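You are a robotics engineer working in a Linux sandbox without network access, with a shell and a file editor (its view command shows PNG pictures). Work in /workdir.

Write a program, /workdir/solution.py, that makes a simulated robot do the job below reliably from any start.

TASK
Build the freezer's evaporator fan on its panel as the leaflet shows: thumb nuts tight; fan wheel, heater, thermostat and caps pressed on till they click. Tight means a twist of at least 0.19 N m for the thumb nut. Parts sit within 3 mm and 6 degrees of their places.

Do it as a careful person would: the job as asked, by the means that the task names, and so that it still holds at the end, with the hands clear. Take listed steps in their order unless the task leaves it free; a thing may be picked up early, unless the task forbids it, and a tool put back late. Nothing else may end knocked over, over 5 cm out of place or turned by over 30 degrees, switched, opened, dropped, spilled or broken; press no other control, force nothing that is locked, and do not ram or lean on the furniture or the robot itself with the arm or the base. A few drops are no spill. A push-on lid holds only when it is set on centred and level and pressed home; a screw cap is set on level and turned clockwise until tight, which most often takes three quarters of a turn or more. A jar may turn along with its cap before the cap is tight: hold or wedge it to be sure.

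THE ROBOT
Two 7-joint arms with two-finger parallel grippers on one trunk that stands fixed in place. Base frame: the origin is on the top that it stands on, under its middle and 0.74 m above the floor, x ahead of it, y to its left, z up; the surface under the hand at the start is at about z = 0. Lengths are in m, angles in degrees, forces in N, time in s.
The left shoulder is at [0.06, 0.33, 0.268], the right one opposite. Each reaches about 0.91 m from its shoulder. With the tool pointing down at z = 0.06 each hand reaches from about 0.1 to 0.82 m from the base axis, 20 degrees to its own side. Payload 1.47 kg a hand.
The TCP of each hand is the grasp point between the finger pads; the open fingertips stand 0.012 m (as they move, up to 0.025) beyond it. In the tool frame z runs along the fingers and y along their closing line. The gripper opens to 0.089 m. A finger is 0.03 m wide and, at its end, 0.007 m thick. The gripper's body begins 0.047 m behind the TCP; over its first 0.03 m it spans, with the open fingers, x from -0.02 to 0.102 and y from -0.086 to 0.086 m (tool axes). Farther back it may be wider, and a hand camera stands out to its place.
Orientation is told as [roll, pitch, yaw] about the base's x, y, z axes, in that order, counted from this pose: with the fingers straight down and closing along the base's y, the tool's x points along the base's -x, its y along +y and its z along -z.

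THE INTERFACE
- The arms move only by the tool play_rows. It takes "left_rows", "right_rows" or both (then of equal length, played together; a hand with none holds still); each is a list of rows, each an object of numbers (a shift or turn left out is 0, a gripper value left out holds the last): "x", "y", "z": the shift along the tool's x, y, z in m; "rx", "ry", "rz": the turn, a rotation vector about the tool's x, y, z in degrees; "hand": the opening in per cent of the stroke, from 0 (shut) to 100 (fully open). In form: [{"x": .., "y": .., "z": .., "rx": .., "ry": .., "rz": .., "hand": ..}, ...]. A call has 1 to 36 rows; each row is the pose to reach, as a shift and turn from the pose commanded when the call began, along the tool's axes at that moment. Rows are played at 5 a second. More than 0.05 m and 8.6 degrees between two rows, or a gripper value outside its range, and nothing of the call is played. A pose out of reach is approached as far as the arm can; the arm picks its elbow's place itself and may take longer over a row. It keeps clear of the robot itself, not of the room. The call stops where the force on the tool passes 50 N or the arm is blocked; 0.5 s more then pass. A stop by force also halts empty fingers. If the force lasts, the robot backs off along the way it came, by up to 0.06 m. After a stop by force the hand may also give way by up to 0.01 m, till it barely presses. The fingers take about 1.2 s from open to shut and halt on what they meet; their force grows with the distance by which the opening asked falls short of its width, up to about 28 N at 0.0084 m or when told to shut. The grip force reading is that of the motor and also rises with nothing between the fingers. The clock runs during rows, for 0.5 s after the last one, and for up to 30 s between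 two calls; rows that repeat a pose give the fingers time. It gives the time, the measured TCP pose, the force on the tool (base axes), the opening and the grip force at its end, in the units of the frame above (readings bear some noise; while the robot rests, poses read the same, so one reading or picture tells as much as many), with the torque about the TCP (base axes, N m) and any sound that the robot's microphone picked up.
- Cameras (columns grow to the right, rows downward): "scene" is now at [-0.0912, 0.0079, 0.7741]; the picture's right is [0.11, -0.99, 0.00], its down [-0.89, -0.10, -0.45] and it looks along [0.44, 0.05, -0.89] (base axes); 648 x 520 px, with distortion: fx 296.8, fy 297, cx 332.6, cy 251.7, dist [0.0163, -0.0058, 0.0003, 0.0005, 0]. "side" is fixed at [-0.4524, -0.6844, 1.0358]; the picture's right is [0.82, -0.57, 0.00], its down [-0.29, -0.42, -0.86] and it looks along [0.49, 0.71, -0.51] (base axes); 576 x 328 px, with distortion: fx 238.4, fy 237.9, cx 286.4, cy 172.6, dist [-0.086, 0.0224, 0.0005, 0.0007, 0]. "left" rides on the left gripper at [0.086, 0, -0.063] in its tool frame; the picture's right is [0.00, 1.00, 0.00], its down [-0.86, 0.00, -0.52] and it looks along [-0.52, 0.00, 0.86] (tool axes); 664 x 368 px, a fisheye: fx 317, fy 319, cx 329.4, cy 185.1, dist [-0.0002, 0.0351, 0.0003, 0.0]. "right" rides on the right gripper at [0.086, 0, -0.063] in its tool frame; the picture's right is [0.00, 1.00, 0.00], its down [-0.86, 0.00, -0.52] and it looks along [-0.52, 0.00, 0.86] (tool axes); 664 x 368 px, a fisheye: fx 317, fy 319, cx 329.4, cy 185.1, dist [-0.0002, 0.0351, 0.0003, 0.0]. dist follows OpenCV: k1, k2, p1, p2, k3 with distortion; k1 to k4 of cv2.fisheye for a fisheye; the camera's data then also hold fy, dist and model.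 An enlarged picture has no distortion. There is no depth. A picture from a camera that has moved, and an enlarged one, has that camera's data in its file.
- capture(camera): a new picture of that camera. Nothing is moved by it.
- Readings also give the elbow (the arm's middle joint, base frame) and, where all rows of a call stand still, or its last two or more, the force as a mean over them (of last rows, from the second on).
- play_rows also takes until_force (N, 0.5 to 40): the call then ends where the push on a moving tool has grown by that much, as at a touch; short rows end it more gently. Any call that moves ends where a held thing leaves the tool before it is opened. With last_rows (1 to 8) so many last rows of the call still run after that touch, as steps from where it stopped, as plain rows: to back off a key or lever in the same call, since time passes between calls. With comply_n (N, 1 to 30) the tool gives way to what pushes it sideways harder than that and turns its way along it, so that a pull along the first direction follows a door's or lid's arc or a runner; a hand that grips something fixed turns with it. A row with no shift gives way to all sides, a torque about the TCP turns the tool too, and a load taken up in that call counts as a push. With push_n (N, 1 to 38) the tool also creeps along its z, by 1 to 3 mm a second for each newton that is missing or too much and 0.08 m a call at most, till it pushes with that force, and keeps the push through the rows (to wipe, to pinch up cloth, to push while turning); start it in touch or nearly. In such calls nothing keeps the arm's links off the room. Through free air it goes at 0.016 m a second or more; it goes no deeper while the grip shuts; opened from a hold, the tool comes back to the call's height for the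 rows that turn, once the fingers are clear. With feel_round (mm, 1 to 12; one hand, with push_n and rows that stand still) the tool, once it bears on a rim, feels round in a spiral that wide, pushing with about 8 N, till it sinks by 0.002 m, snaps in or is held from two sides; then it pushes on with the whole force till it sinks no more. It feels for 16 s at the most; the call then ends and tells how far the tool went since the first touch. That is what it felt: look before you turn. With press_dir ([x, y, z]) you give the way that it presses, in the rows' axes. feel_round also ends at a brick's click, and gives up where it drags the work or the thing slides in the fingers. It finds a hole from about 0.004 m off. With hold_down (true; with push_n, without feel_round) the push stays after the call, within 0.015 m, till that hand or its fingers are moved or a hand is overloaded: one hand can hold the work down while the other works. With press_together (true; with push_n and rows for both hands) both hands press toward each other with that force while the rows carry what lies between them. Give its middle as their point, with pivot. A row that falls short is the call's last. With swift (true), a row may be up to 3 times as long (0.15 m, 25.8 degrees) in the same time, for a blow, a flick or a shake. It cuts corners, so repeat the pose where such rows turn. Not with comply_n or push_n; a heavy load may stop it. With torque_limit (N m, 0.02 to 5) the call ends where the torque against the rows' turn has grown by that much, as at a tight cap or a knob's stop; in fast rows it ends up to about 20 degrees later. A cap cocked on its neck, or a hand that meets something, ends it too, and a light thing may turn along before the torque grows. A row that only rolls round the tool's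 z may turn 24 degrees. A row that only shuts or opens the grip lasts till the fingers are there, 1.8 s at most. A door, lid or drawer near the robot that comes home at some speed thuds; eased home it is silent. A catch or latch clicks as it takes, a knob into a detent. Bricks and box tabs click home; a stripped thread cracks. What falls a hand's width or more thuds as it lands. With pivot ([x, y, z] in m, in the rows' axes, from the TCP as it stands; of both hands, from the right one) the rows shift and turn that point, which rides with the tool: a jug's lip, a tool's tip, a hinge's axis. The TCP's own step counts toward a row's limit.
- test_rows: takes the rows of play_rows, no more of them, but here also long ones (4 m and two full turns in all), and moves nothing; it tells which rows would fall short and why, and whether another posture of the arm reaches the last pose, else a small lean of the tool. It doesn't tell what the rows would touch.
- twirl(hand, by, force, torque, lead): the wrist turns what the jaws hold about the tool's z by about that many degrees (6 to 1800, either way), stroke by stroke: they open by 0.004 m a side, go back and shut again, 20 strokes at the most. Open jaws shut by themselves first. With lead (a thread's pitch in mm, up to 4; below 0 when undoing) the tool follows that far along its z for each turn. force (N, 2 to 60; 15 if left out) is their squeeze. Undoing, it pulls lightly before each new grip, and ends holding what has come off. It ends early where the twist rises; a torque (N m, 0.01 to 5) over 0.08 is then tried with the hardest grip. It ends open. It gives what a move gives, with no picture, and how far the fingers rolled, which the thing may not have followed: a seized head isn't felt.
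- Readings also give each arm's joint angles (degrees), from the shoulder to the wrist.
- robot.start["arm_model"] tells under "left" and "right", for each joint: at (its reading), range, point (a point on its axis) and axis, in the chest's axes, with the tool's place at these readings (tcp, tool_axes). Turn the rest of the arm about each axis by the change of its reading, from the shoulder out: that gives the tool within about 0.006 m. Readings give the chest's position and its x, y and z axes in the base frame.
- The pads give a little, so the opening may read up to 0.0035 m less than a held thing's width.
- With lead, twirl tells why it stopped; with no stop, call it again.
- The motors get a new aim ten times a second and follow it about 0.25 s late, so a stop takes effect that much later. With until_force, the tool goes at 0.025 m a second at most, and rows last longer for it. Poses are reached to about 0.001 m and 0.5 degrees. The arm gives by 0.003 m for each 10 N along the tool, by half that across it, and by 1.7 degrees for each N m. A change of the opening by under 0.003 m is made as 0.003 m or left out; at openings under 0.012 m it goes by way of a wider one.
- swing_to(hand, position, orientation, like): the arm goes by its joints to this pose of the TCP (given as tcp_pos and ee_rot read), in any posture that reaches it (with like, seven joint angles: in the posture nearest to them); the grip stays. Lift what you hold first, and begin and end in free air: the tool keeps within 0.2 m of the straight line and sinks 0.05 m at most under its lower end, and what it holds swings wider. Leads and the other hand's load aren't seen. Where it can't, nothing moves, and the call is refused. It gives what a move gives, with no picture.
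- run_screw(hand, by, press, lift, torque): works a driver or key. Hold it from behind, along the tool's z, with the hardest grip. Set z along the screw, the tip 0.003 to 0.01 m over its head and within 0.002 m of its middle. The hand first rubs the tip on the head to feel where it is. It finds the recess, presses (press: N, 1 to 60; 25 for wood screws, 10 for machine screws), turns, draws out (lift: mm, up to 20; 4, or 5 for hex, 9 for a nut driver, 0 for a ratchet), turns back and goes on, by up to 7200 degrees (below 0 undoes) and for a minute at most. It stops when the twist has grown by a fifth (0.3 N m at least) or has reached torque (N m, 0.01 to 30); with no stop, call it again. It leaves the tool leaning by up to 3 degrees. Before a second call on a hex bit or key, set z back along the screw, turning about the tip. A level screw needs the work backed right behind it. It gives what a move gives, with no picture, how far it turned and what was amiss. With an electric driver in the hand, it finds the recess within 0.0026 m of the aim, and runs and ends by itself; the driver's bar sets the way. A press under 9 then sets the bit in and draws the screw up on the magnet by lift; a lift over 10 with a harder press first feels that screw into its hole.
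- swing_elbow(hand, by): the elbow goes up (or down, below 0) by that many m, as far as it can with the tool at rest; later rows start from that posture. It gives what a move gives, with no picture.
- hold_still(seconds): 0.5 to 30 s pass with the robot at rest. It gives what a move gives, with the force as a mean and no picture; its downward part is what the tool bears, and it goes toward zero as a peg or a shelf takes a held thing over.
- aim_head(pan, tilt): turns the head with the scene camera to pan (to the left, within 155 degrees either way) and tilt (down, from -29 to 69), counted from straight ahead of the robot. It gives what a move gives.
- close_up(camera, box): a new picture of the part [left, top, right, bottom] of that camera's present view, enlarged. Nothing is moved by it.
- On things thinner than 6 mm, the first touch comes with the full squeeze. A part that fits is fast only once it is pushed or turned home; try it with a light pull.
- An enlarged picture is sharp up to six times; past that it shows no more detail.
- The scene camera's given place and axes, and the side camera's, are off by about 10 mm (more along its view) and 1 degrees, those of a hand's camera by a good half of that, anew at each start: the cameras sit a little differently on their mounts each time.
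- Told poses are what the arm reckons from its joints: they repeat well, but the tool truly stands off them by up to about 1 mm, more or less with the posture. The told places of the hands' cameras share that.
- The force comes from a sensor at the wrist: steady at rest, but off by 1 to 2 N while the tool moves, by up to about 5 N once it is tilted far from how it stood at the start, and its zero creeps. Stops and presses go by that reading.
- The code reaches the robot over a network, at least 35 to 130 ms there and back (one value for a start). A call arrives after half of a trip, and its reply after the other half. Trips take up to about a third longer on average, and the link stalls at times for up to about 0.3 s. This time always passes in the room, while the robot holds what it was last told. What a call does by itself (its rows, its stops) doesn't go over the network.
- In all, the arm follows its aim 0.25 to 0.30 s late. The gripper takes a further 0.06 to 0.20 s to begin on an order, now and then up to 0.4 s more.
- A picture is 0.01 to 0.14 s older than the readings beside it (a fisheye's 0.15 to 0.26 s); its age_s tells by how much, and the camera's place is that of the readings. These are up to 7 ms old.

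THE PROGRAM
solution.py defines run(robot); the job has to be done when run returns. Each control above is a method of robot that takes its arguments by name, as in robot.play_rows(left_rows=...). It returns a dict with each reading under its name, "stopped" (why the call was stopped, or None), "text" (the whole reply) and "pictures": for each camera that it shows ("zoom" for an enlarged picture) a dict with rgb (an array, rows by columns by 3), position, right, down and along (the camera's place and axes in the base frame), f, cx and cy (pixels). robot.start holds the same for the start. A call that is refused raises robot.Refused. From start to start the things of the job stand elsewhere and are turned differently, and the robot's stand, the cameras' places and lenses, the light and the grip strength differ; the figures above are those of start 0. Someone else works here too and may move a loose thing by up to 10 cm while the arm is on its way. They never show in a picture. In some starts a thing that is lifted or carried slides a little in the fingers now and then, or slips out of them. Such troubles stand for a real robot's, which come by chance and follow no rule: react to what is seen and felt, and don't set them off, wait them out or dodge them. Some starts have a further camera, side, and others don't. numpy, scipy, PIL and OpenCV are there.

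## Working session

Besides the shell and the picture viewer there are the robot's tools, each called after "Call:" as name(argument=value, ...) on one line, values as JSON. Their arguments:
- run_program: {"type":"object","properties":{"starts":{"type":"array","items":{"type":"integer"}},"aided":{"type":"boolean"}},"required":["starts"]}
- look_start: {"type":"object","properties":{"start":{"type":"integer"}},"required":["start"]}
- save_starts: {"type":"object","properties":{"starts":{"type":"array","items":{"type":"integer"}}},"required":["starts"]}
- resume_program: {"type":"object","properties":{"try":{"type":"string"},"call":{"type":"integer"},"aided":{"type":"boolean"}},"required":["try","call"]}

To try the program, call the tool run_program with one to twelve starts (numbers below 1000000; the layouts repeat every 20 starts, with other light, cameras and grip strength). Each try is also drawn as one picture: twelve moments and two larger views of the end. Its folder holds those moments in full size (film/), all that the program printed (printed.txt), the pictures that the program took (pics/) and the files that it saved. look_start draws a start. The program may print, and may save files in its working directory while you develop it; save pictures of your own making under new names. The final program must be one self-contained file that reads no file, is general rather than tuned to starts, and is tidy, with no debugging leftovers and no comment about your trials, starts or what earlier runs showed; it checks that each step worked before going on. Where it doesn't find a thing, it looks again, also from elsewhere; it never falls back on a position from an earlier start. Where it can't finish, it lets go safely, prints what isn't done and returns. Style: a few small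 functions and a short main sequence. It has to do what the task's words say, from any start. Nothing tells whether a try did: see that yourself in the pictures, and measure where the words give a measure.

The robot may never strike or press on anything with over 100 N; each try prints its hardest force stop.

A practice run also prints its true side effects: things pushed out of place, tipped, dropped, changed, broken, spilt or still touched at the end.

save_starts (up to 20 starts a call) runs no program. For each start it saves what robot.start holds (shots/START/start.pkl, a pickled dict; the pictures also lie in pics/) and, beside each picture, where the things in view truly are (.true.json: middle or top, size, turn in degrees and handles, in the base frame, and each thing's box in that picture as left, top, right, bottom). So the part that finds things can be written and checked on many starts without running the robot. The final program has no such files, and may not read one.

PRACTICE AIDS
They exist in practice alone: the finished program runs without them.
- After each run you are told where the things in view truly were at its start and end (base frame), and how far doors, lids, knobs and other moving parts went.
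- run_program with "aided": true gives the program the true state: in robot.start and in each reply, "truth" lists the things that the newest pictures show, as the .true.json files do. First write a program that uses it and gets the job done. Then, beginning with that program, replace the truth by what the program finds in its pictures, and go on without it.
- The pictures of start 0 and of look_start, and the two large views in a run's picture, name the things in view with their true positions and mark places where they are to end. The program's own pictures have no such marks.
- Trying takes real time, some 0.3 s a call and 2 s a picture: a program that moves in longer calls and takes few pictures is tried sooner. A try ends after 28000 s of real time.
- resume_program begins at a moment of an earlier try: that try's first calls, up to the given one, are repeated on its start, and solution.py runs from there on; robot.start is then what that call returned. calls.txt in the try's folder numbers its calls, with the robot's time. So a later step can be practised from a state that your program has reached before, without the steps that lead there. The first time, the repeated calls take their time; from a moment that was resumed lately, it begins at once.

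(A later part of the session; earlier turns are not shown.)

View /workdir/viz/a.png

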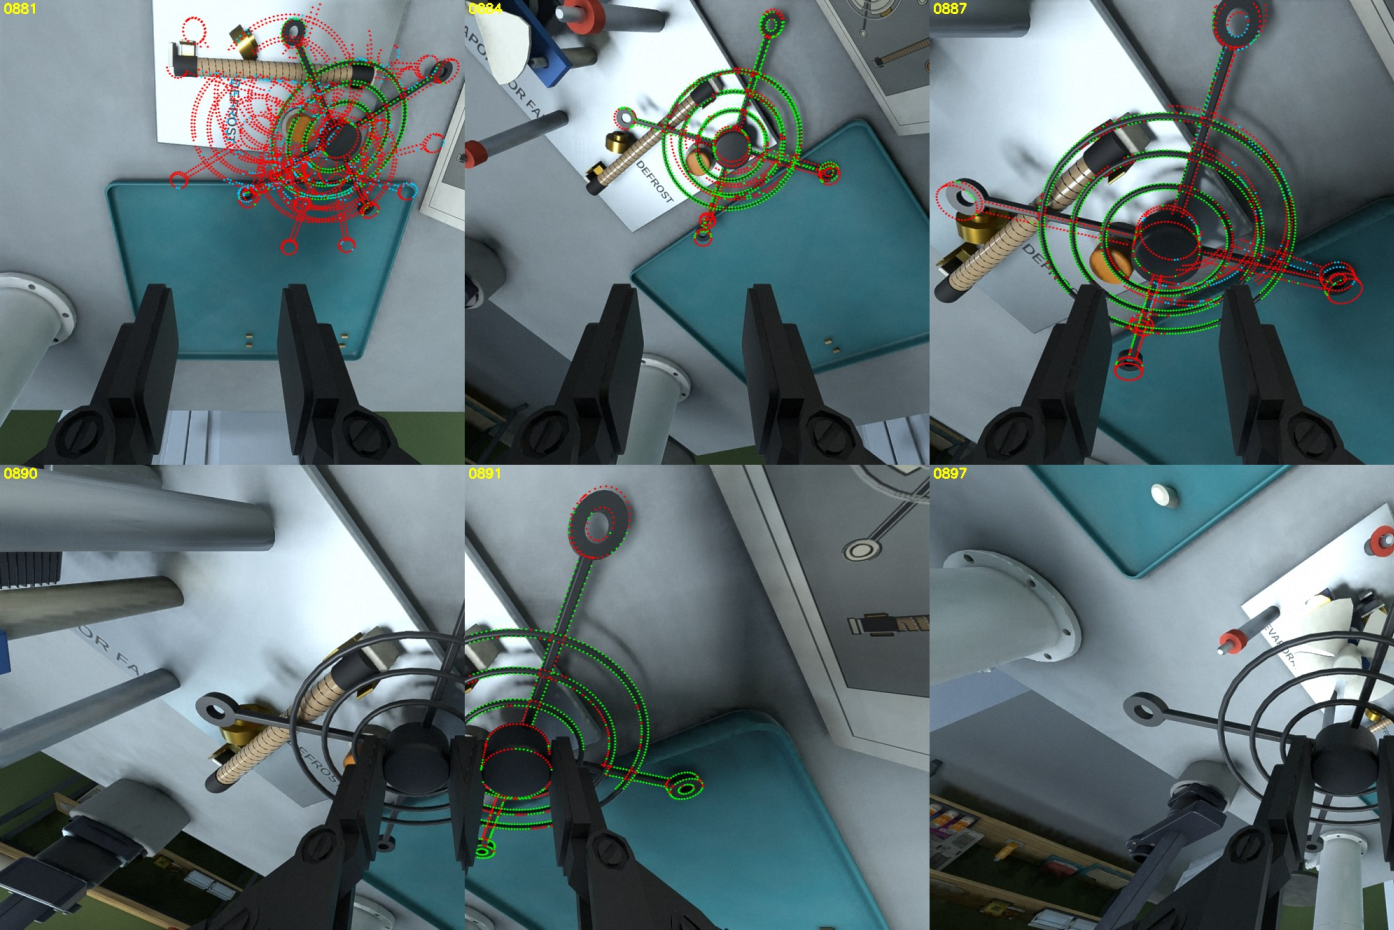

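```bash
cd /workdir; ls; ls dev; wc -l src/*.py; cp dev/final_v13.py solution.py; diff -r dev/src_v13 src | head -400
```

```text
dev
log.txt
pics
runs
shots
solution.py
src
start0
viz
Ts.pkl
base.py
cand.py
cover.py
debug.py
e1.py
e10.py
e11.py
e2.py
e3.py
e4.py
e5.py
e6.py
e7.py
e8.py
e9.py
ed.py
final_v13.py
final_v8.py
fitmotor.py
fitpanel.py
fitpanel2.py
fitparts.py
fitparts2.py
h0.py
kin.py
kin_.py
lg.sh
lib.py
mk.sh
mont.py
motor.pkl
plan.py
raw.py
reach.py
res.py
slips.py
sq2.py
squash.py
src_v1
src_v10
src_v11
src_v12
src_v12b
src_v13
src_v2
src_v3
src_v4
src_v5
src_v6
src_v7
src_v7b
src_v8
src_v9
stats.py
sw.py
th.pkl
th2.pkl
th3.pkl
tri.py
   73 src/a_geometry.py
  252 src/b_vision.py
  157 src/c_parts.py
  236 src/d_hand.py
  294 src/e_bench.py
  495 src/f_work.py
  104 src/g_main.py
 1611 total
diff -r dev/src_v13/c_parts.py src/c_parts.py
98a99,100
> BY_AN_EYE = replace(GUARD, width=16)
> OVERTURN = pose((0, 0, 9), (180, 0, 0))   # turns the guard over where it lies
diff -r dev/src_v13/d_hand.py src/d_hand.py
12a13
> FACING = (0, -21, 0, 143, 90, 90, 58)   # the joint angles with which the tools point at each other
diff -r dev/src_v13/e_bench.py src/e_bench.py
199c199,203
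<     sunk = part is NUT and found.pose[2, 3] < bench.floor(found.pose) - 3   # as one on its head seems to be
---
>     if part is GUARD and bench.may_lean(part):
>         other_way_up = fit_part([view], part, [found.pose @ OVERTURN], (6, 6, 8, 8, 8), 3, others)
>         found = other_way_up if other_way_up.share > found.share + 0.04 else found
>     lowest = moved(found.pose, part.shape.edges(ABOVE, 8)[0])[:, 2].min()
>     sunk = lowest < (bench.floor(found.pose) - 3 if part is NUT else -10)   # a nut on its head looks like one that is sunk
247c251,252
<         poses += [T @ upright(yaw=turn) for T in best(hanging, [axis], 160, HOOPS)[:3] for turn in range(0, 90, 10)]
---
>         under_hand = (view.camera @ inverse(MOUNT))[:2, 3]
>         poses += [T @ upright(yaw=turn) for T in best(hanging, [under_hand], 160, HOOPS)[:3] for turn in range(0, 90, 10)]
diff -r dev/src_v13/f_work.py src/f_work.py
76a77,82
> def eye_grips(T):
>     """The grips for a guard that lies upside down in the pose T; a raised eye is best."""
>     return [Grip(BY_AN_EYE, upright(x, y, 10 - finger_length(16), np.degrees(np.arctan2(y, x)) + turn), -moved(T, (x, y, 0))[2])
>             for x, y in PILLARS for turn in (0, 180)]
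> 
> 
137a144,145
>     if part is GUARD and tilt_of(thing.pose) > 90:
>         options = eye_grips(thing.pose)
154c162,163
<     if thing.phantom or crowding(thing.pose @ grip.pose, gap, obstacles(bench, thing)) > 2 * planned + 20:
---
>     goal = thing.pose @ grip.pose
>     if thing.phantom or tilt_of(goal) < 90 or crowding(goal, gap, obstacles(bench, thing)) > 2 * planned + 20:
157c166
<     hand.move(backed(thing.pose @ grip.pose, 40), **({"until_force": 8} if planned > 100 or upset else {}))
---
>     hand.move(backed(goal, 40), **({"until_force": 8} if planned > 100 or upset else {}))
161,165c170,175
<     if upset and not part.large:
<         for score, other in candidates(view, bench, part.name, [thing.pose[:2, 3]])[:1]:
<             if not found or score > 1.1 * merit(found):
<                 bench.loose.append(other)
<                 raise Setback("the part lies otherwise than it seemed")
---
>     rivals = candidates(view, bench, part.name, [thing.pose[:2, 3]]) if upset and not part.large else []
>     if found and tilt_of(found.pose @ grip.pose) < 90:   # it lies the other way up
>         rivals = [(np.inf, Thing(part, found.pose))]
>     if rivals and (not found or rivals[0][0] > 1.1 * merit(found)):
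>         bench.loose.append(rivals[0][1])
>         raise Setback("the part lies otherwise than it seemed")
268a279,299
> 
> 
> def pass_over(giver, taker, bench):
>     """Turns the guard the right way up: the hands face each other, and the empty one takes it by its hub."""
>     for hand in (giver, taker):
>         if not (hover(hand, 400, 220 * hand.side, 400) and hand.swing_to(tool_pose(hand.side, FACING), FACING)):
>             raise Setback("the arm can't get there")
>     thing = Thing(GUARD, giver.pose @ giver.held)
>     grip = max(grips(GUARD), key=lambda grip: (thing.pose @ grip.pose)[:3, 0] @ taker.aim[:3, 0] - grip.dislike)
>     taker.open(GUARD.width + OPENING)
>     for back in (110, 40):
>         taker.move(thing.pose @ grip.pose @ upright(z=-back), 20, until_force=6)
>         view = taker.look()
>         for reach in (8, 5, 3):
>             thing.pose, share, _ = fit_part([view], GUARD, [thing.pose], (6, 6, 8, 8, 8), reach, [])
>         if share < 0.5:
>             raise Setback("the part has shifted too far in the fingers")
>     seize(taker, bench, thing, grip)
>     giver.release()
>     taker.move(taker.aim @ upright(z=-120), 20)
>     hover(taker, 400, 220 * taker.side, 400)
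diff -r dev/src_v13/g_main.py src/g_main.py
52c52
< def attempt(hand, bench, step, thing):
---
> def attempt(hands, hand, bench, step, thing):
54a55
>         call_up(hands, hand)
58a60,62
>         if hand.part is BY_AN_EYE:
>             pass_over(hand, hands[hand.side > 0], bench)
>             hand = call_up(hands, hands[hand.side > 0])
66a71
>         hand = call_up(hands, next((holder for holder in hands if holder.part), hand))
78,80c83,84
<         hand = call_up(hands, farther if thing.refusals % 2 or go % 4 == 0 and not thing.refusals else nearer)
<         attempt(hand, bench, step, thing)
<         if hand.part:
---
>         attempt(hands, farther if thing.refusals % 2 or go % 4 == 0 and not thing.refusals else nearer, bench, step, thing)
>         if any(hand.part for hand in hands):
83c87
<             attempt(call_up(hands, min(hands, key=lambda hand: hand.reach(seat))), bench, step, None)
---
>             attempt(hands, min(hands, key=lambda hand: hand.reach(seat)), bench, step, None)
```

```bash
cd /workdir; cat src/a_geometry.py src/c_parts.py src/d_hand.py
```

```text
"""Builds the evaporator fan on its panel, step by step as the leaflet shows.

All lengths in this file are in mm and all angles in degrees; poses are 4x4 matrices.
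Things are found by fitting the edges of simple solid models to the hand cameras' pictures.
"""
import time
from collections import namedtuple
from dataclasses import dataclass, replace
from functools import lru_cache

import cv2
import numpy as np
from scipy.optimize import least_squares
from scipy.spatial.transform import Rotation


class Trouble(Exception):
    """The job can't go on."""


class Setback(Trouble):
    """This go at a step has failed."""


# ---------------------------------------------------------------- poses

def pose(at=(0, 0, 0), turn=(0, 0, 0)):
    """The pose with this place and this rotation vector."""
    T = np.eye(4)
    T[:3, :3] = Rotation.from_rotvec(np.array(turn, float), degrees=True).as_matrix()
    T[:3, 3] = at
    return T


def upright(x=0, y=0, z=0, yaw=0):
    return pose((x, y, z), (0, 0, yaw))


def inverse(T):
    return np.linalg.inv(T)


def moved(T, points):
    return np.asarray(points, float) @ T[:3, :3].T + T[:3, 3]


def raised(T, by):
    return pose((0, 0, by)) @ T


def as_vector(T):
    """Shift and rotation vector of a pose, as six numbers."""
    return np.r_[T[:3, 3], Rotation.from_matrix(T[:3, :3]).as_rotvec(degrees=True)]


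def yaw_of(T):
    return np.degrees(np.arctan2(T[1, 0], T[0, 0]))


def tilt_of(T):
    return np.degrees(np.arccos(np.clip(T[2, 2], -1, 1)))


def wrapped(angle, period=360):
    return (angle + period / 2) % period - period / 2


def apart(A, B):
    return np.linalg.norm(A[:3, 3] - B[:3, 3])


def unit(v):
    return v / np.maximum(np.linalg.norm(v, axis=-1, keepdims=True), 1e-9)


# ---------------------------------------------------------------- the panel and its parts

# The panel's frame lies under the fan's axis; its x points to the heater, its y to the motor's coil.
PILLARS = [(x, y) for x in (-64, 64) for y in (-64, 64)]
STUDS = [(-46, 0), (46, 0)]
SIDES = (-1, 1)
ABOVE = np.array([0, 0, 500.0])
PLATE = (-89, 199, -94.3, 94.3, 1.4, 11.4)


def panel_shape(with_outline):
    def strip(x, y0, y1, z0, z1):
        return [((x, y0, z0), (x, y0, z1)), ((x, y0, z1), (x, y1, z1)), ((x, y1, z1), (x, y1, z0))]

    guides = [line for s in SIDES for line in strip(30.9 * s, 31, 44.9, 12, 39.5)]
    clips = [line for a in SIDES for b in SIDES for line in strip(127 + 10.3 * a, 61.1 * b, 70.9 * b, 13.4, 31.9)]
    return Shape(
        cylinders=[(*p, 7.37, 12, 116, 5.93) for p in PILLARS] + [(*p, 3, 116, 142.8) for p in PILLARS]
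        + [(*p, 3, 12, 86.9) for p in STUDS] + [(0, 0, 16, 12, 17.1), (171, 30, 14.5, 12, 19.8)],
        boxes=[(-26, 26, 30.1, 45.9, 12, 25.2), (119.2, 134.8, 76.2, 79.9, 12, 28.6),
               (119.2, 134.8, -79.9, -76.2, 12, 28.6)],
        circles=[(0, 0, 12.55, 17.1), (171, 30, 10.3, 19.8)] + [(*p, 1.65, 145) for p in PILLARS]
        + [(*p, 1.95, 88.3) for p in STUDS],
        lines=guides + clips + Shape(boxes=[PLATE] * with_outline).lines,
        bulk=[(*PLATE[:5], 9), (25.5, 30.5, 31.5, 44.5, 11, 36), (-30.5, -25.5, 31.5, 44.5, 11, 36),
              (118, 136, 61.5, 71, 11, 25), (118, 136, -71, -61.5, 11, 25)])


def tube(radius, height, bore):
    return Shape([(0, 0, radius, 0, height)], circles=[(0, 0, bore, 0), (0, 0, bore, height)])


def nut_shape(faceted):
    if not faceted:
        return Shape([(0, 0, 6.9, 0, 3.9), (0, 0, 12.7, 4, 14)], circles=[(0, 0, 3.3, 0), (0, 0, 3.3, 14)])
    corners = [(12.93 * np.cos(a), 12.93 * np.sin(a)) for a in np.radians(range(0, 361, 30))]
    lines = [((*a, z), (*b, z)) for a, b in zip(corners, corners[1:]) for z in (4, 14)]
    return Shape([(0, 0, 6.9, 0, 3.9)], circles=[(0, 0, 3.3, 0), (0, 0, 3.3, 14)], lines=lines, bulk=[(0, 0, 12.6, 4, 14)])


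def wheel_shape():
    outline = [(11.8, -25.7, 3), (35, -35.6, 3), (44, -35.9, 3)] + [(50, 32.8 * k, 10 + 7 * k) for k in np.linspace(-1, 1, 7)]
    outline += [(44, 35.9, 17), (35, 35.6, 17), (11.8, 25.7, 17)]
    blades = [[moved(upright(yaw=a + blade), (r, 0, z)) for r, a, z in outline] for blade in range(0, 360, 90)]
    return Shape([(0, 0, 11.8, 16, 29)], lines=[line for b in blades for line in zip(b, b[1:])], bulk=[(0, 0, 49, 0, 2.5)])


def guard_shape():
    return Shape([(0, 0, 15.1, 0, 16)] + [(*p, 8, 0, 4) for p in PILLARS], circles=[(*p, 3.7, 4) for p in PILLARS],
                 hoops=HOOPS.hoops, rods=[((0.19 * x, 0.19 * y, 2), (0.9 * x, 0.9 * y, 2), 2.2) for x, y in PILLARS])


HOOPS = Shape([(0, 0, 15.1, 0, 16)], hoops=[(r, 4.5, 1.25) for r in (29.4, 43.4, 57.4)])
PANEL, PANEL_DETAILS = panel_shape(True), panel_shape(False)


@dataclass(eq=False)
class Part:
    name: str
    shape: Shape
    colour: str
    patch: tuple          # radius and height of a circle on its top that has this colour
    size: float           # the radius that takes it all in
    width: float          # between the fingers
    tips: float           # the height to which the fingertips go
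    period: int = 0       # the turn after which it looks the same; 0 if round
    turns: tuple = tuple(range(0, 360, 15))   # the turns against it with which the tool can hold it
    shifts: tuple = (0, -5, 5, -10, 10)   # how far off the fingers' middle it may be held, the best first
    lean: float = 0       # how the tool leans to take it
    centre: float = 0     # how far along its x the fingers' middle goes
    rest: float = 0       # how high its origin is over the surface that it waits on
    share: float = 0.62   # how much of its outline a picture of it shows at the least
    deck: float = 0       # how high over its origin a small part may come to rest on it
    tilt: float = 0       # by how much it is tipped over
    rubber: bool = False
    large: bool = False


LENGTHWISE = (0, -5, 5, -10, 10, -22, 22, -34, 34)
SPACER = Part("spacer", tube(7, 56, 3.5), "white", (5.3, 56), 7, 14, 32)
BUSH = Part("bush", tube(12, 14, 4.85), "black", (8.5, 14), 12, 24, 6, rubber=True)
NUT = Part("thumb nut", nut_shape(True), "gold", (8, 14), 13, 25.5, 3)
GROMMET = Part("grommet", tube(8, 12, 3.5), "red", (5.8, 12), 8, 16, 2, rubber=True)
CAP = Part("cap", Shape([(0, 0, 7.5, 0, 16), (0, 0, 7.4, 16, 19, 4.5)], circles=[(0, 0, 3.4, 0)]), "white", (2.5, 19), 7.5, 15, 3)
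THERMOSTAT = Part("thermostat", Shape([(0, 0, 9.95, 0, 7.5), (0, 0, 11.4, 7.5, 19.5)]), "orange", (6, 20), 11.5, 23, 9.5)
WHEEL = Part("fan wheel", wheel_shape(), "white", (6, 30), 50, 23.6, 19, 90, deck=10, large=True)
GUARD = Part("guard", guard_shape(), "black", (8, 16), 99, 30, 7, 90, deck=5.5, large=True)
STRAP = Part("strap", Shape(boxes=[(-57.85, 57.85, -11.9, 11.9, -0.4, 9)], circles=[(0, 0, 4.4, 9)] + [(*p, 3.65, 9) for p in STUDS]),
             "blue", (8, 9), 59, 24, 2, 180, (0, 180), LENGTHWISE, deck=9, large=True)
HEATER = Part("heater", Turned(Shape([(0, 0, 6.1, -58, 58), (0, 0, 6.9, 58, 74.7), (0, 0, 6.9, -74.7, -58)]), pose(turn=(90, 0, 0))),
              "tan", (2.5, 5.5), 75, 12, -5, 180, (90, 270), LENGTHWISE, rest=7, large=True)
MOTOR = Part("motor", Shape([(0, 0, 16, 33, 37, 12), (0, 0, 4.5, 37, 46), (0, 0, 2.45, 47, 89.5)],
                            [(-24, 24, -22, 24.3, 13.5, 32.8), (17, 23.9, 24.3, 45.8, 13.3, 32.7), (-23.9, -17, 24.3, 45.8, 13.3, 32.7),
                             (15, 17, 24.5, 50, 9.2, 36.8), (-17, -15, 24.5, 50, 9.2, 36.8)],
                            bulk=[(-15, 15, 26, 47, 11, 35), (0, 0, 12, 9, 13), (0, 0, 4.5, 0, 9)]),
             "any", (8, 37), 55, 4.9, 54, 360, (0, 180), rest=3, deck=33, large=True)
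BY_AN_EYE = replace(GUARD, width=16)
OVERTURN = pose((0, 0, 9), (180, 0, 0))   # turns the guard over where it lies
REVERSIBLE = (SPACER, BUSH, GROMMET)
HOLDERS = {SPACER: Shape([(0, 0, 2.5, 0, 27)]), MOTOR: Shape([(0, 0, 19, -3, 9)], [(-15, 15, 31, 45, -3, 11)]),
           HEATER: Shape(boxes=[(-12, 12, y - 4, y + 4, -7, 1) for y in (-65, 65)])}


def tipped(part, tilt):
    """What a small part is like when it is tipped by so much, with its foot toward x."""
    length, reversible = part.patch[1], part in REVERSIBLE
    shape, middle = (nut_shape(tilt == 180), 9) if part is NUT else (part.shape, length / 2)
    T = pose(turn=(0, -tilt, 0)) @ upright(z=-middle)
    z = -moved(T, shape.edges(ABOVE, 1)[0])[:, 2].min()
    leaning = replace(part, shape=Turned(shape, raised(T, z)), tilt=tilt, patch=(0.3 * part.width, z), tips=max(z - 7, 2),
                      size=max(length, part.width) / 2, period=360, turns=(0, 180), colour="dark" if part is BUSH else part.colour)
    if tilt == 90:
        shifts, lean = ((0, -7, -14), -30) if part is SPACER else ((4,), -20)
        return replace(leaning, patch=(3, part.width), tips=1.2, shifts=shifts, lean=lean, share=0.45,
                       period=180 if reversible else 360, turns=(0, 180) if reversible else (0,))
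    if tilt == 180:
        return replace(leaning, patch=(5.3, length), tips=2, shifts=(4,), lean=-30, period=0, turns=part.turns)
    return leaning


def toppled(part):
    """The ways in which a part may lie after a fall, other than on its foot."""
    return [] if part.large else [tipped(part, tilt) for tilt in range(30, 91 if part in REVERSIBLE else 181, 30)]


COLOURS = {
    "any": lambda r, g, b: True,
    "white": lambda r, g, b: min(r, g, b) > 0.72 * max(r, g, b) and g > 70,
    "black": lambda r, g, b: min(r, g, b) > 0.6 * max(r, g, b) - 8,
    "dark": lambda r, g, b: 0.6 * max(r, g, b) - 8 < min(r, g, b) < 85,
    "gold": lambda r, g, b: b < 0.75 * g and 0.5 * g < r < 1.5 * g,
    "red": lambda r, g, b: r > 1.4 * max(g, b),
    "orange": lambda r, g, b: r > 1.1 * g > 1.2 * b,
    "blue": lambda r, g, b: b > 1.25 * r and b > 1.1 * g,
    "tan": lambda r, g, b: r > 0.95 * b,
}

# The leaflet's steps: a part, its seat on the panel, the height at which it has to be lined up with it,
# what makes it fast, and the height of the motor's shaft if it has to get over that first.
Step = namedtuple("Step", "part seat entry hold shaft", defaults=["nothing", 0])
STEPS = [
    *[Step(SPACER, upright(*p, 12), 88.3) for p in STUDS],
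    Step(BUSH, upright(0, 0, 12), 17, "ring"),
    Step(MOTOR, upright(0, 0, 17), 26),
    Step(BUSH, upright(0, 0, 54), 63, shaft=108),
    Step(STRAP, upright(0, 0, 68), 88.3, shaft=108),
    *[Step(NUT, upright(*p, 77), 88.3, "thread") for p in STUDS],
    Step(WHEEL, upright(0, 0, 93), 108, "click"),
    Step(THERMOSTAT, upright(171, 30, 13), 21, "click"),
    Step(HEATER, upright(127, 0, 27.5), 38, "click"),
    *[Step(GROMMET, upright(*p, 116), 145) for p in PILLARS],
    Step(GUARD, upright(0, 0, 129.3), 145),
    *[Step(CAP, upright(*p, 133.1), 145, "click") for p in PILLARS],
]
PARTS = {step.part.name: step.part for step in STEPS}


# ---------------------------------------------------------------- the arms

CARRY = 245   # the TCP's height when it travels
OPENING, RELEASE = 9, 6   # how much wider than a part the jaws stand to take it, and to let it go
WALL, FREEZER = 700, 715   # the x of the wall ahead and the y of the freezer on the left, at their nearest
DOWN = np.diag([-1.0, 1, -1, 1])   # the tool's axes with the fingers straight down
MOUNT = np.array([[0, -0.8562, -0.5166, 86], [1, 0, 0, 0], [0, -0.5166, 0.8562, -64], [0, 0, 0, 1]])
LINKS = [(0, 0, 0), (0, 0, 293), (52.5, 0, 0), (-77.4, 0, 342.5), (0, 0, 0), (-76, 0, 97), (0, 0, 149.8)]
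WRIST = upright(z=-246.8)   # in the tool frame
WRIST_STAGES = [(0, 40), (50, 20), (100, 17), (145, 10), (160, -30)]
FACING = (0, -21, 0, 143, 90, 90, 58)   # the joint angles with which the tools point at each other
JOINT_RANGE = np.array([[-168, 168], [-109, 111], [-168, 168], [4, 176], [-168, 168], [-88, 171], [-168, 168]])


def finger_length(gap):
    """How far the fingertips stand beyond the TCP."""
    return np.sqrt(55 ** 2 - (gap / 2 - 9) ** 2) - 30


def gripper(gap):
    """The gripper's bulk in the tool frame."""
    g, tip = gap / 2, finger_length(gap)
    finger = [(-15, 15, g, g + thick, tip - upper, tip - lower)
              for lower, upper, thick in ((0, 10, 9), (10, 28, 15), (28, 44, 22), (44, 56, 29), (56, 100, max(41, 55 - g)))]
    other = [(x0, x1, -y1, -y0, z0, z1) for x0, x1, y0, y1, z0, z1 in finger]
    body = [(-22, 22, -48, 48, -75, -48), (-50, 38, -45, 45, -125, -75), (38, 70, -12, 12, -100, -70), (70, 102, -14, 14, -125, -48)]
    return finger + other + body


def sleeve(radius, start, end):
    """Points round the z axis."""
    return [(radius * np.cos(a), radius * np.sin(a), z) for z in range(start, end, 12) for a in np.linspace(0, 2 * np.pi, radius // 2)]


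@lru_cache
def skin(gap, leaning=False):
    """Points all over the gripper and the wrist, in the tool frame. The wrist of a leaning tool may bulge to any side."""
    grids = [np.stack(np.meshgrid(*[np.linspace(a, b, int(b - a) // 4 + 2) for a, b in zip(box[::2], box[1::2])]), -1)
             for box in gripper(gap)]
    wrist = sleeve(52, -329, -120) + (sleeve(80, -292, -215) + sleeve(110, -292, -215)) * leaning
    return np.vstack([np.take(grid, (0, -1), axis).reshape(-1, 3) for grid in grids for axis in range(3)] + [wrist])


def overhead(T):
    return raised(T, CARRY - T[2, 3])


def backed(T, by):
    """The tool's pose when it is drawn back along its fingers till it stands so much higher."""
    return T @ upright(z=by / T[2, 2])


def tool_pose(side, joints):
    T = pose((60, 330 * side, 268))
    for k, (angle, link) in enumerate(zip(joints, LINKS)):
        T = T @ pose(turn=(0, angle, 0) if k % 2 else (0, 0, -side * angle)) @ pose(link)
    return T @ upright(yaw=180)


def forearm(side, joints):
    """Points in and well round the forearm."""
    return moved(tool_pose(side, joints[:4]), sleeve(35, -300, 0) + sleeve(65, -300, 0))


def overreach(T):
    """By how much the wrist comes too near the wall or the freezer when the tool has this pose."""
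    return max(0, *((T @ WRIST)[:2, 3] + 90 - (WALL, FREEZER)))


def postures(side, T, flipped):
    """Joint angles that give the tool pose T, with the wrist on the shoulder's side of the tool or, flipped, beyond it."""
    def about_y(a):
        return pose(turn=(0, np.degrees(a), 0))[:3, :3]

    upper, fore = np.array([52.5, 0, 293]), np.array([-77.4, 0, 342.5])
    shoulder, axis = np.array([60, 330 * side, 268]), T[:3, 2]
    outward = (T[:3, 3] - shoulder) * (1, 1, 0)
    if flipped and np.linalg.norm(outward) > 300 or overreach(T):
        return []
    outward = unit(outward - axis * (outward @ axis))
    offset = -0.866 * outward + 0.5 * side * np.cross(outward, axis) if flipped else outward
    span = (T @ WRIST)[:3, 3] - 76 * offset - shoulder
    bend = (span @ span - upper @ upper - fore @ fore) / (2 * np.linalg.norm(upper) * np.linalg.norm(fore))
    q4 = np.arccos(np.clip(bend, -1, 1)) + np.arctan2(upper[0], upper[2]) - np.arctan2(fore[0], fore[2])
    local = about_y(-q4) @ upper + fore
    cosine = local[2] / np.hypot(span @ axis, span @ offset)
    if max(abs(bend), abs(cosine)) >= 1:
        return []
    found, R6 = [], np.c_[-offset, np.cross(offset, axis), axis]
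    for elbow in SIDES:
        a = np.arctan2(span @ offset, span @ axis) + elbow * np.arccos(cosine)
        forearm = np.cos(a) * axis + np.sin(a) * offset
        normal = (span - local[2] * forearm) / local[0]
        R4 = np.c_[normal, np.cross(forearm, normal), forearm]
        R3, M, N = R4 @ about_y(-q4), R4.T @ R6, R6.T @ T[:3, :3]
        for s in SIDES:
            q = np.degrees([np.arctan2(s * R3[1, 2], s * R3[0, 2]), s * np.arccos(np.clip(R3[2, 2], -1, 1)),
                            np.arctan2(s * R3[2, 1], -s * R3[2, 0]), q4, np.arctan2(-M[0, 1], M[1, 1]),
                            np.arctan2(-M[2, 0], M[2, 2]), np.arctan2(-N[1, 0], -N[0, 0])])
            q[::2] *= -side
            if np.all(q > JOINT_RANGE[:, 0]) and np.all(q < JOINT_RANGE[:, 1]):
                found.append(q)
    return sorted(found, key=lambda q: abs(q[2]))


class Hand:
    """One arm with its gripper and camera."""

    def __init__(self, robot, name):
        self.robot, self.name, self.side = robot, name, 1 if name == "left" else -1
        self.reply, self.mount = robot.start, MOUNT
        self.aim, self.parked = self.pose, False   # the pose that was last commanded
        self.part = self.held = None   # what it holds, and that part's pose in the tool frame
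        self.gauged, self.clicked = None, False   # the part's fit when it was gripped, and whether it has clicked since

    def call(self, control, **arguments):
        """Runs a control; returns why it was stopped, or None."""
        self.reply = self.listen(getattr(self.robot, control)(**arguments))
        if self.part and self.gap < self.part.width / 2:
            self.aim = self.pose
            self.release()   # the fingers may have shut on a stud
            raise Setback("the part slipped out of the fingers")
        return self.reply["stopped"] or ("out of reach" if "out of reach" in self.reply["text"] else None)

    def listen(self, reply):
        self.clicked |= "snap" in reply["text"] or "click" in reply["text"]
        return reply

    def read(self, key):
        return np.array(self.reply[f"{self.name}_{key}"])

    @property
    def pose(self):
        turn = Rotation.from_euler("xyz", self.read("ee_rot"), degrees=True)
        return pose(1000 * self.read("tcp_pos"), turn.as_rotvec(degrees=True)) @ DOWN

    @property
    def gap(self):
        return 1000 * float(self.read("finger_gap"))

    @property
    def load(self):
        return -self.read("contact_force")[2]

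    @property
    def flipped(self):
        return abs(self.read("joint angles")[4]) > 100

    def reach(self, T):
        """How far a pose is from this arm's shoulder, seen from above."""
        return np.hypot(T[0, 3] - 60, T[1, 3] - 330 * self.side)

    def rows(self, goal, step=40.0):
        way = as_vector(inverse(self.aim) @ goal)
        n = min(35, int(max(np.linalg.norm(way[:3]) / step, np.linalg.norm(way[3:5]) / 6, abs(way[5]) / 6)) + 1)
        way[:3] /= 1000
        rows = [dict(zip(("x", "y", "z", "rx", "ry", "rz"), (way * min(k, n) / n).tolist())) for k in range(1, n + 2)]
        return {f"{self.name}_rows": rows}

    def move(self, goal, step=40.0, **options):
        stopped = self.call("play_rows", **self.rows(goal, step), **options)
        self.aim = self.pose if stopped or "push_n" in options else goal
        if self.part and self.part.rubber and "left the tool" in (stopped or ""):   # a light grip is often taken for none
            return self.move(goal, step, **options)
        return stopped

    def lift(self, by, step=40.0, **options):
        return self.move(raised(self.aim, by), step, **options)

    def work(self, control, **arguments):
        """Runs a control that moves the tool by itself; returns why it was stopped, or None."""
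        stopped = self.call(control, **arguments)
        self.aim = self.pose
        return stopped

    def can_move(self, goal):
        return "short" not in self.robot.test_rows(**self.rows(goal))["text"]

    def open(self, gap):
        for _ in range(3):
            if not self.call("play_rows", **{f"{self.name}_rows": [{"hand": min(100.0, gap / 0.889)}]}):
                return
            self.aim = self.pose

    def grip(self, part):
        """Shuts the fingers on a part. Rubber is held lightly, so that its hole stays open."""
        self.open(part.width - 2.5 if part.rubber else 0)

    def release(self):
        part, self.part = self.part, None
        self.open(part.width + RELEASE)

    def swing_to(self, goal, joints):
        turn = Rotation.from_matrix((goal @ DOWN)[:3, :3]).as_euler("xyz", degrees=True)
        try:
            self.call("swing_to", hand=self.name, position=(goal[:3, 3] / 1000).tolist(), orientation=turn.tolist(),
                      like=[float(q) for q in joints])
        except self.robot.Refused:
            return False
        self.aim, self.parked = goal if apart(self.pose, goal) < 2 else self.pose, False
        return apart(self.pose, goal) < 5

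    def change_sides(self):
        """Takes the wrist to the tool's other side, with the arm drawn in and the hand raised."""
        for roll, pitch in WRIST_STAGES[::-1 if self.flipped else 1]:
            joints = (0, -60, 0, 150, roll, pitch, 0)
            self.swing_to(tool_pose(self.side, joints), joints)

    def swing(self, goal, flipped=False):
        """Goes to a pose through free air; tells whether it got there."""
        options = postures(self.side, goal, flipped)
        if options and flipped != self.flipped:
            self.change_sides()
        if not options or flipped != self.flipped:
            return False
        by_joints = (tool_pose(self.side, q) for q in np.linspace(self.read("joint angles"), options[0], 9)[1:])
        straight = (self.aim @ pose(v[:3], v[3:]) for v in np.linspace(0, as_vector(inverse(self.aim) @ goal), 9)[1:])
        allowed = overreach(self.aim) + 30
        return (max(map(overreach, by_joints)) < allowed and self.swing_to(goal, options[0])
                or max(map(overreach, straight)) < allowed and self.can_move(goal) and not self.move(goal))

    def look(self, middle=None, size=None):
        """An enlarged picture of so many mm round a point, or of as much as one takes in."""
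        time.sleep(0.2)
        camera, centre, half = self.pose @ self.mount, np.array([329.4, 185.1]), 184
        if middle is not None:
            p = moved(inverse(camera), middle)
            centre = centre + 318 * np.arctan2(np.hypot(*p[:2]), p[2]) * unit(p[:2])
            half = np.clip(318 * np.arctan(size / 2 / np.linalg.norm(p)), 50, 184)
        centre = np.clip(centre, half, np.array([664, 368]) - half)
        box = [int(v) for v in np.r_[centre - half, centre + half]]
        picture = self.listen(self.robot.close_up(camera=self.name, box=box))["pictures"]["zoom"]
        gap = max(self.gap, self.part.width) if self.part else self.gap
        return View(picture, camera, [(Shape(bulk=gripper(gap)[:10]), self.pose)])
```

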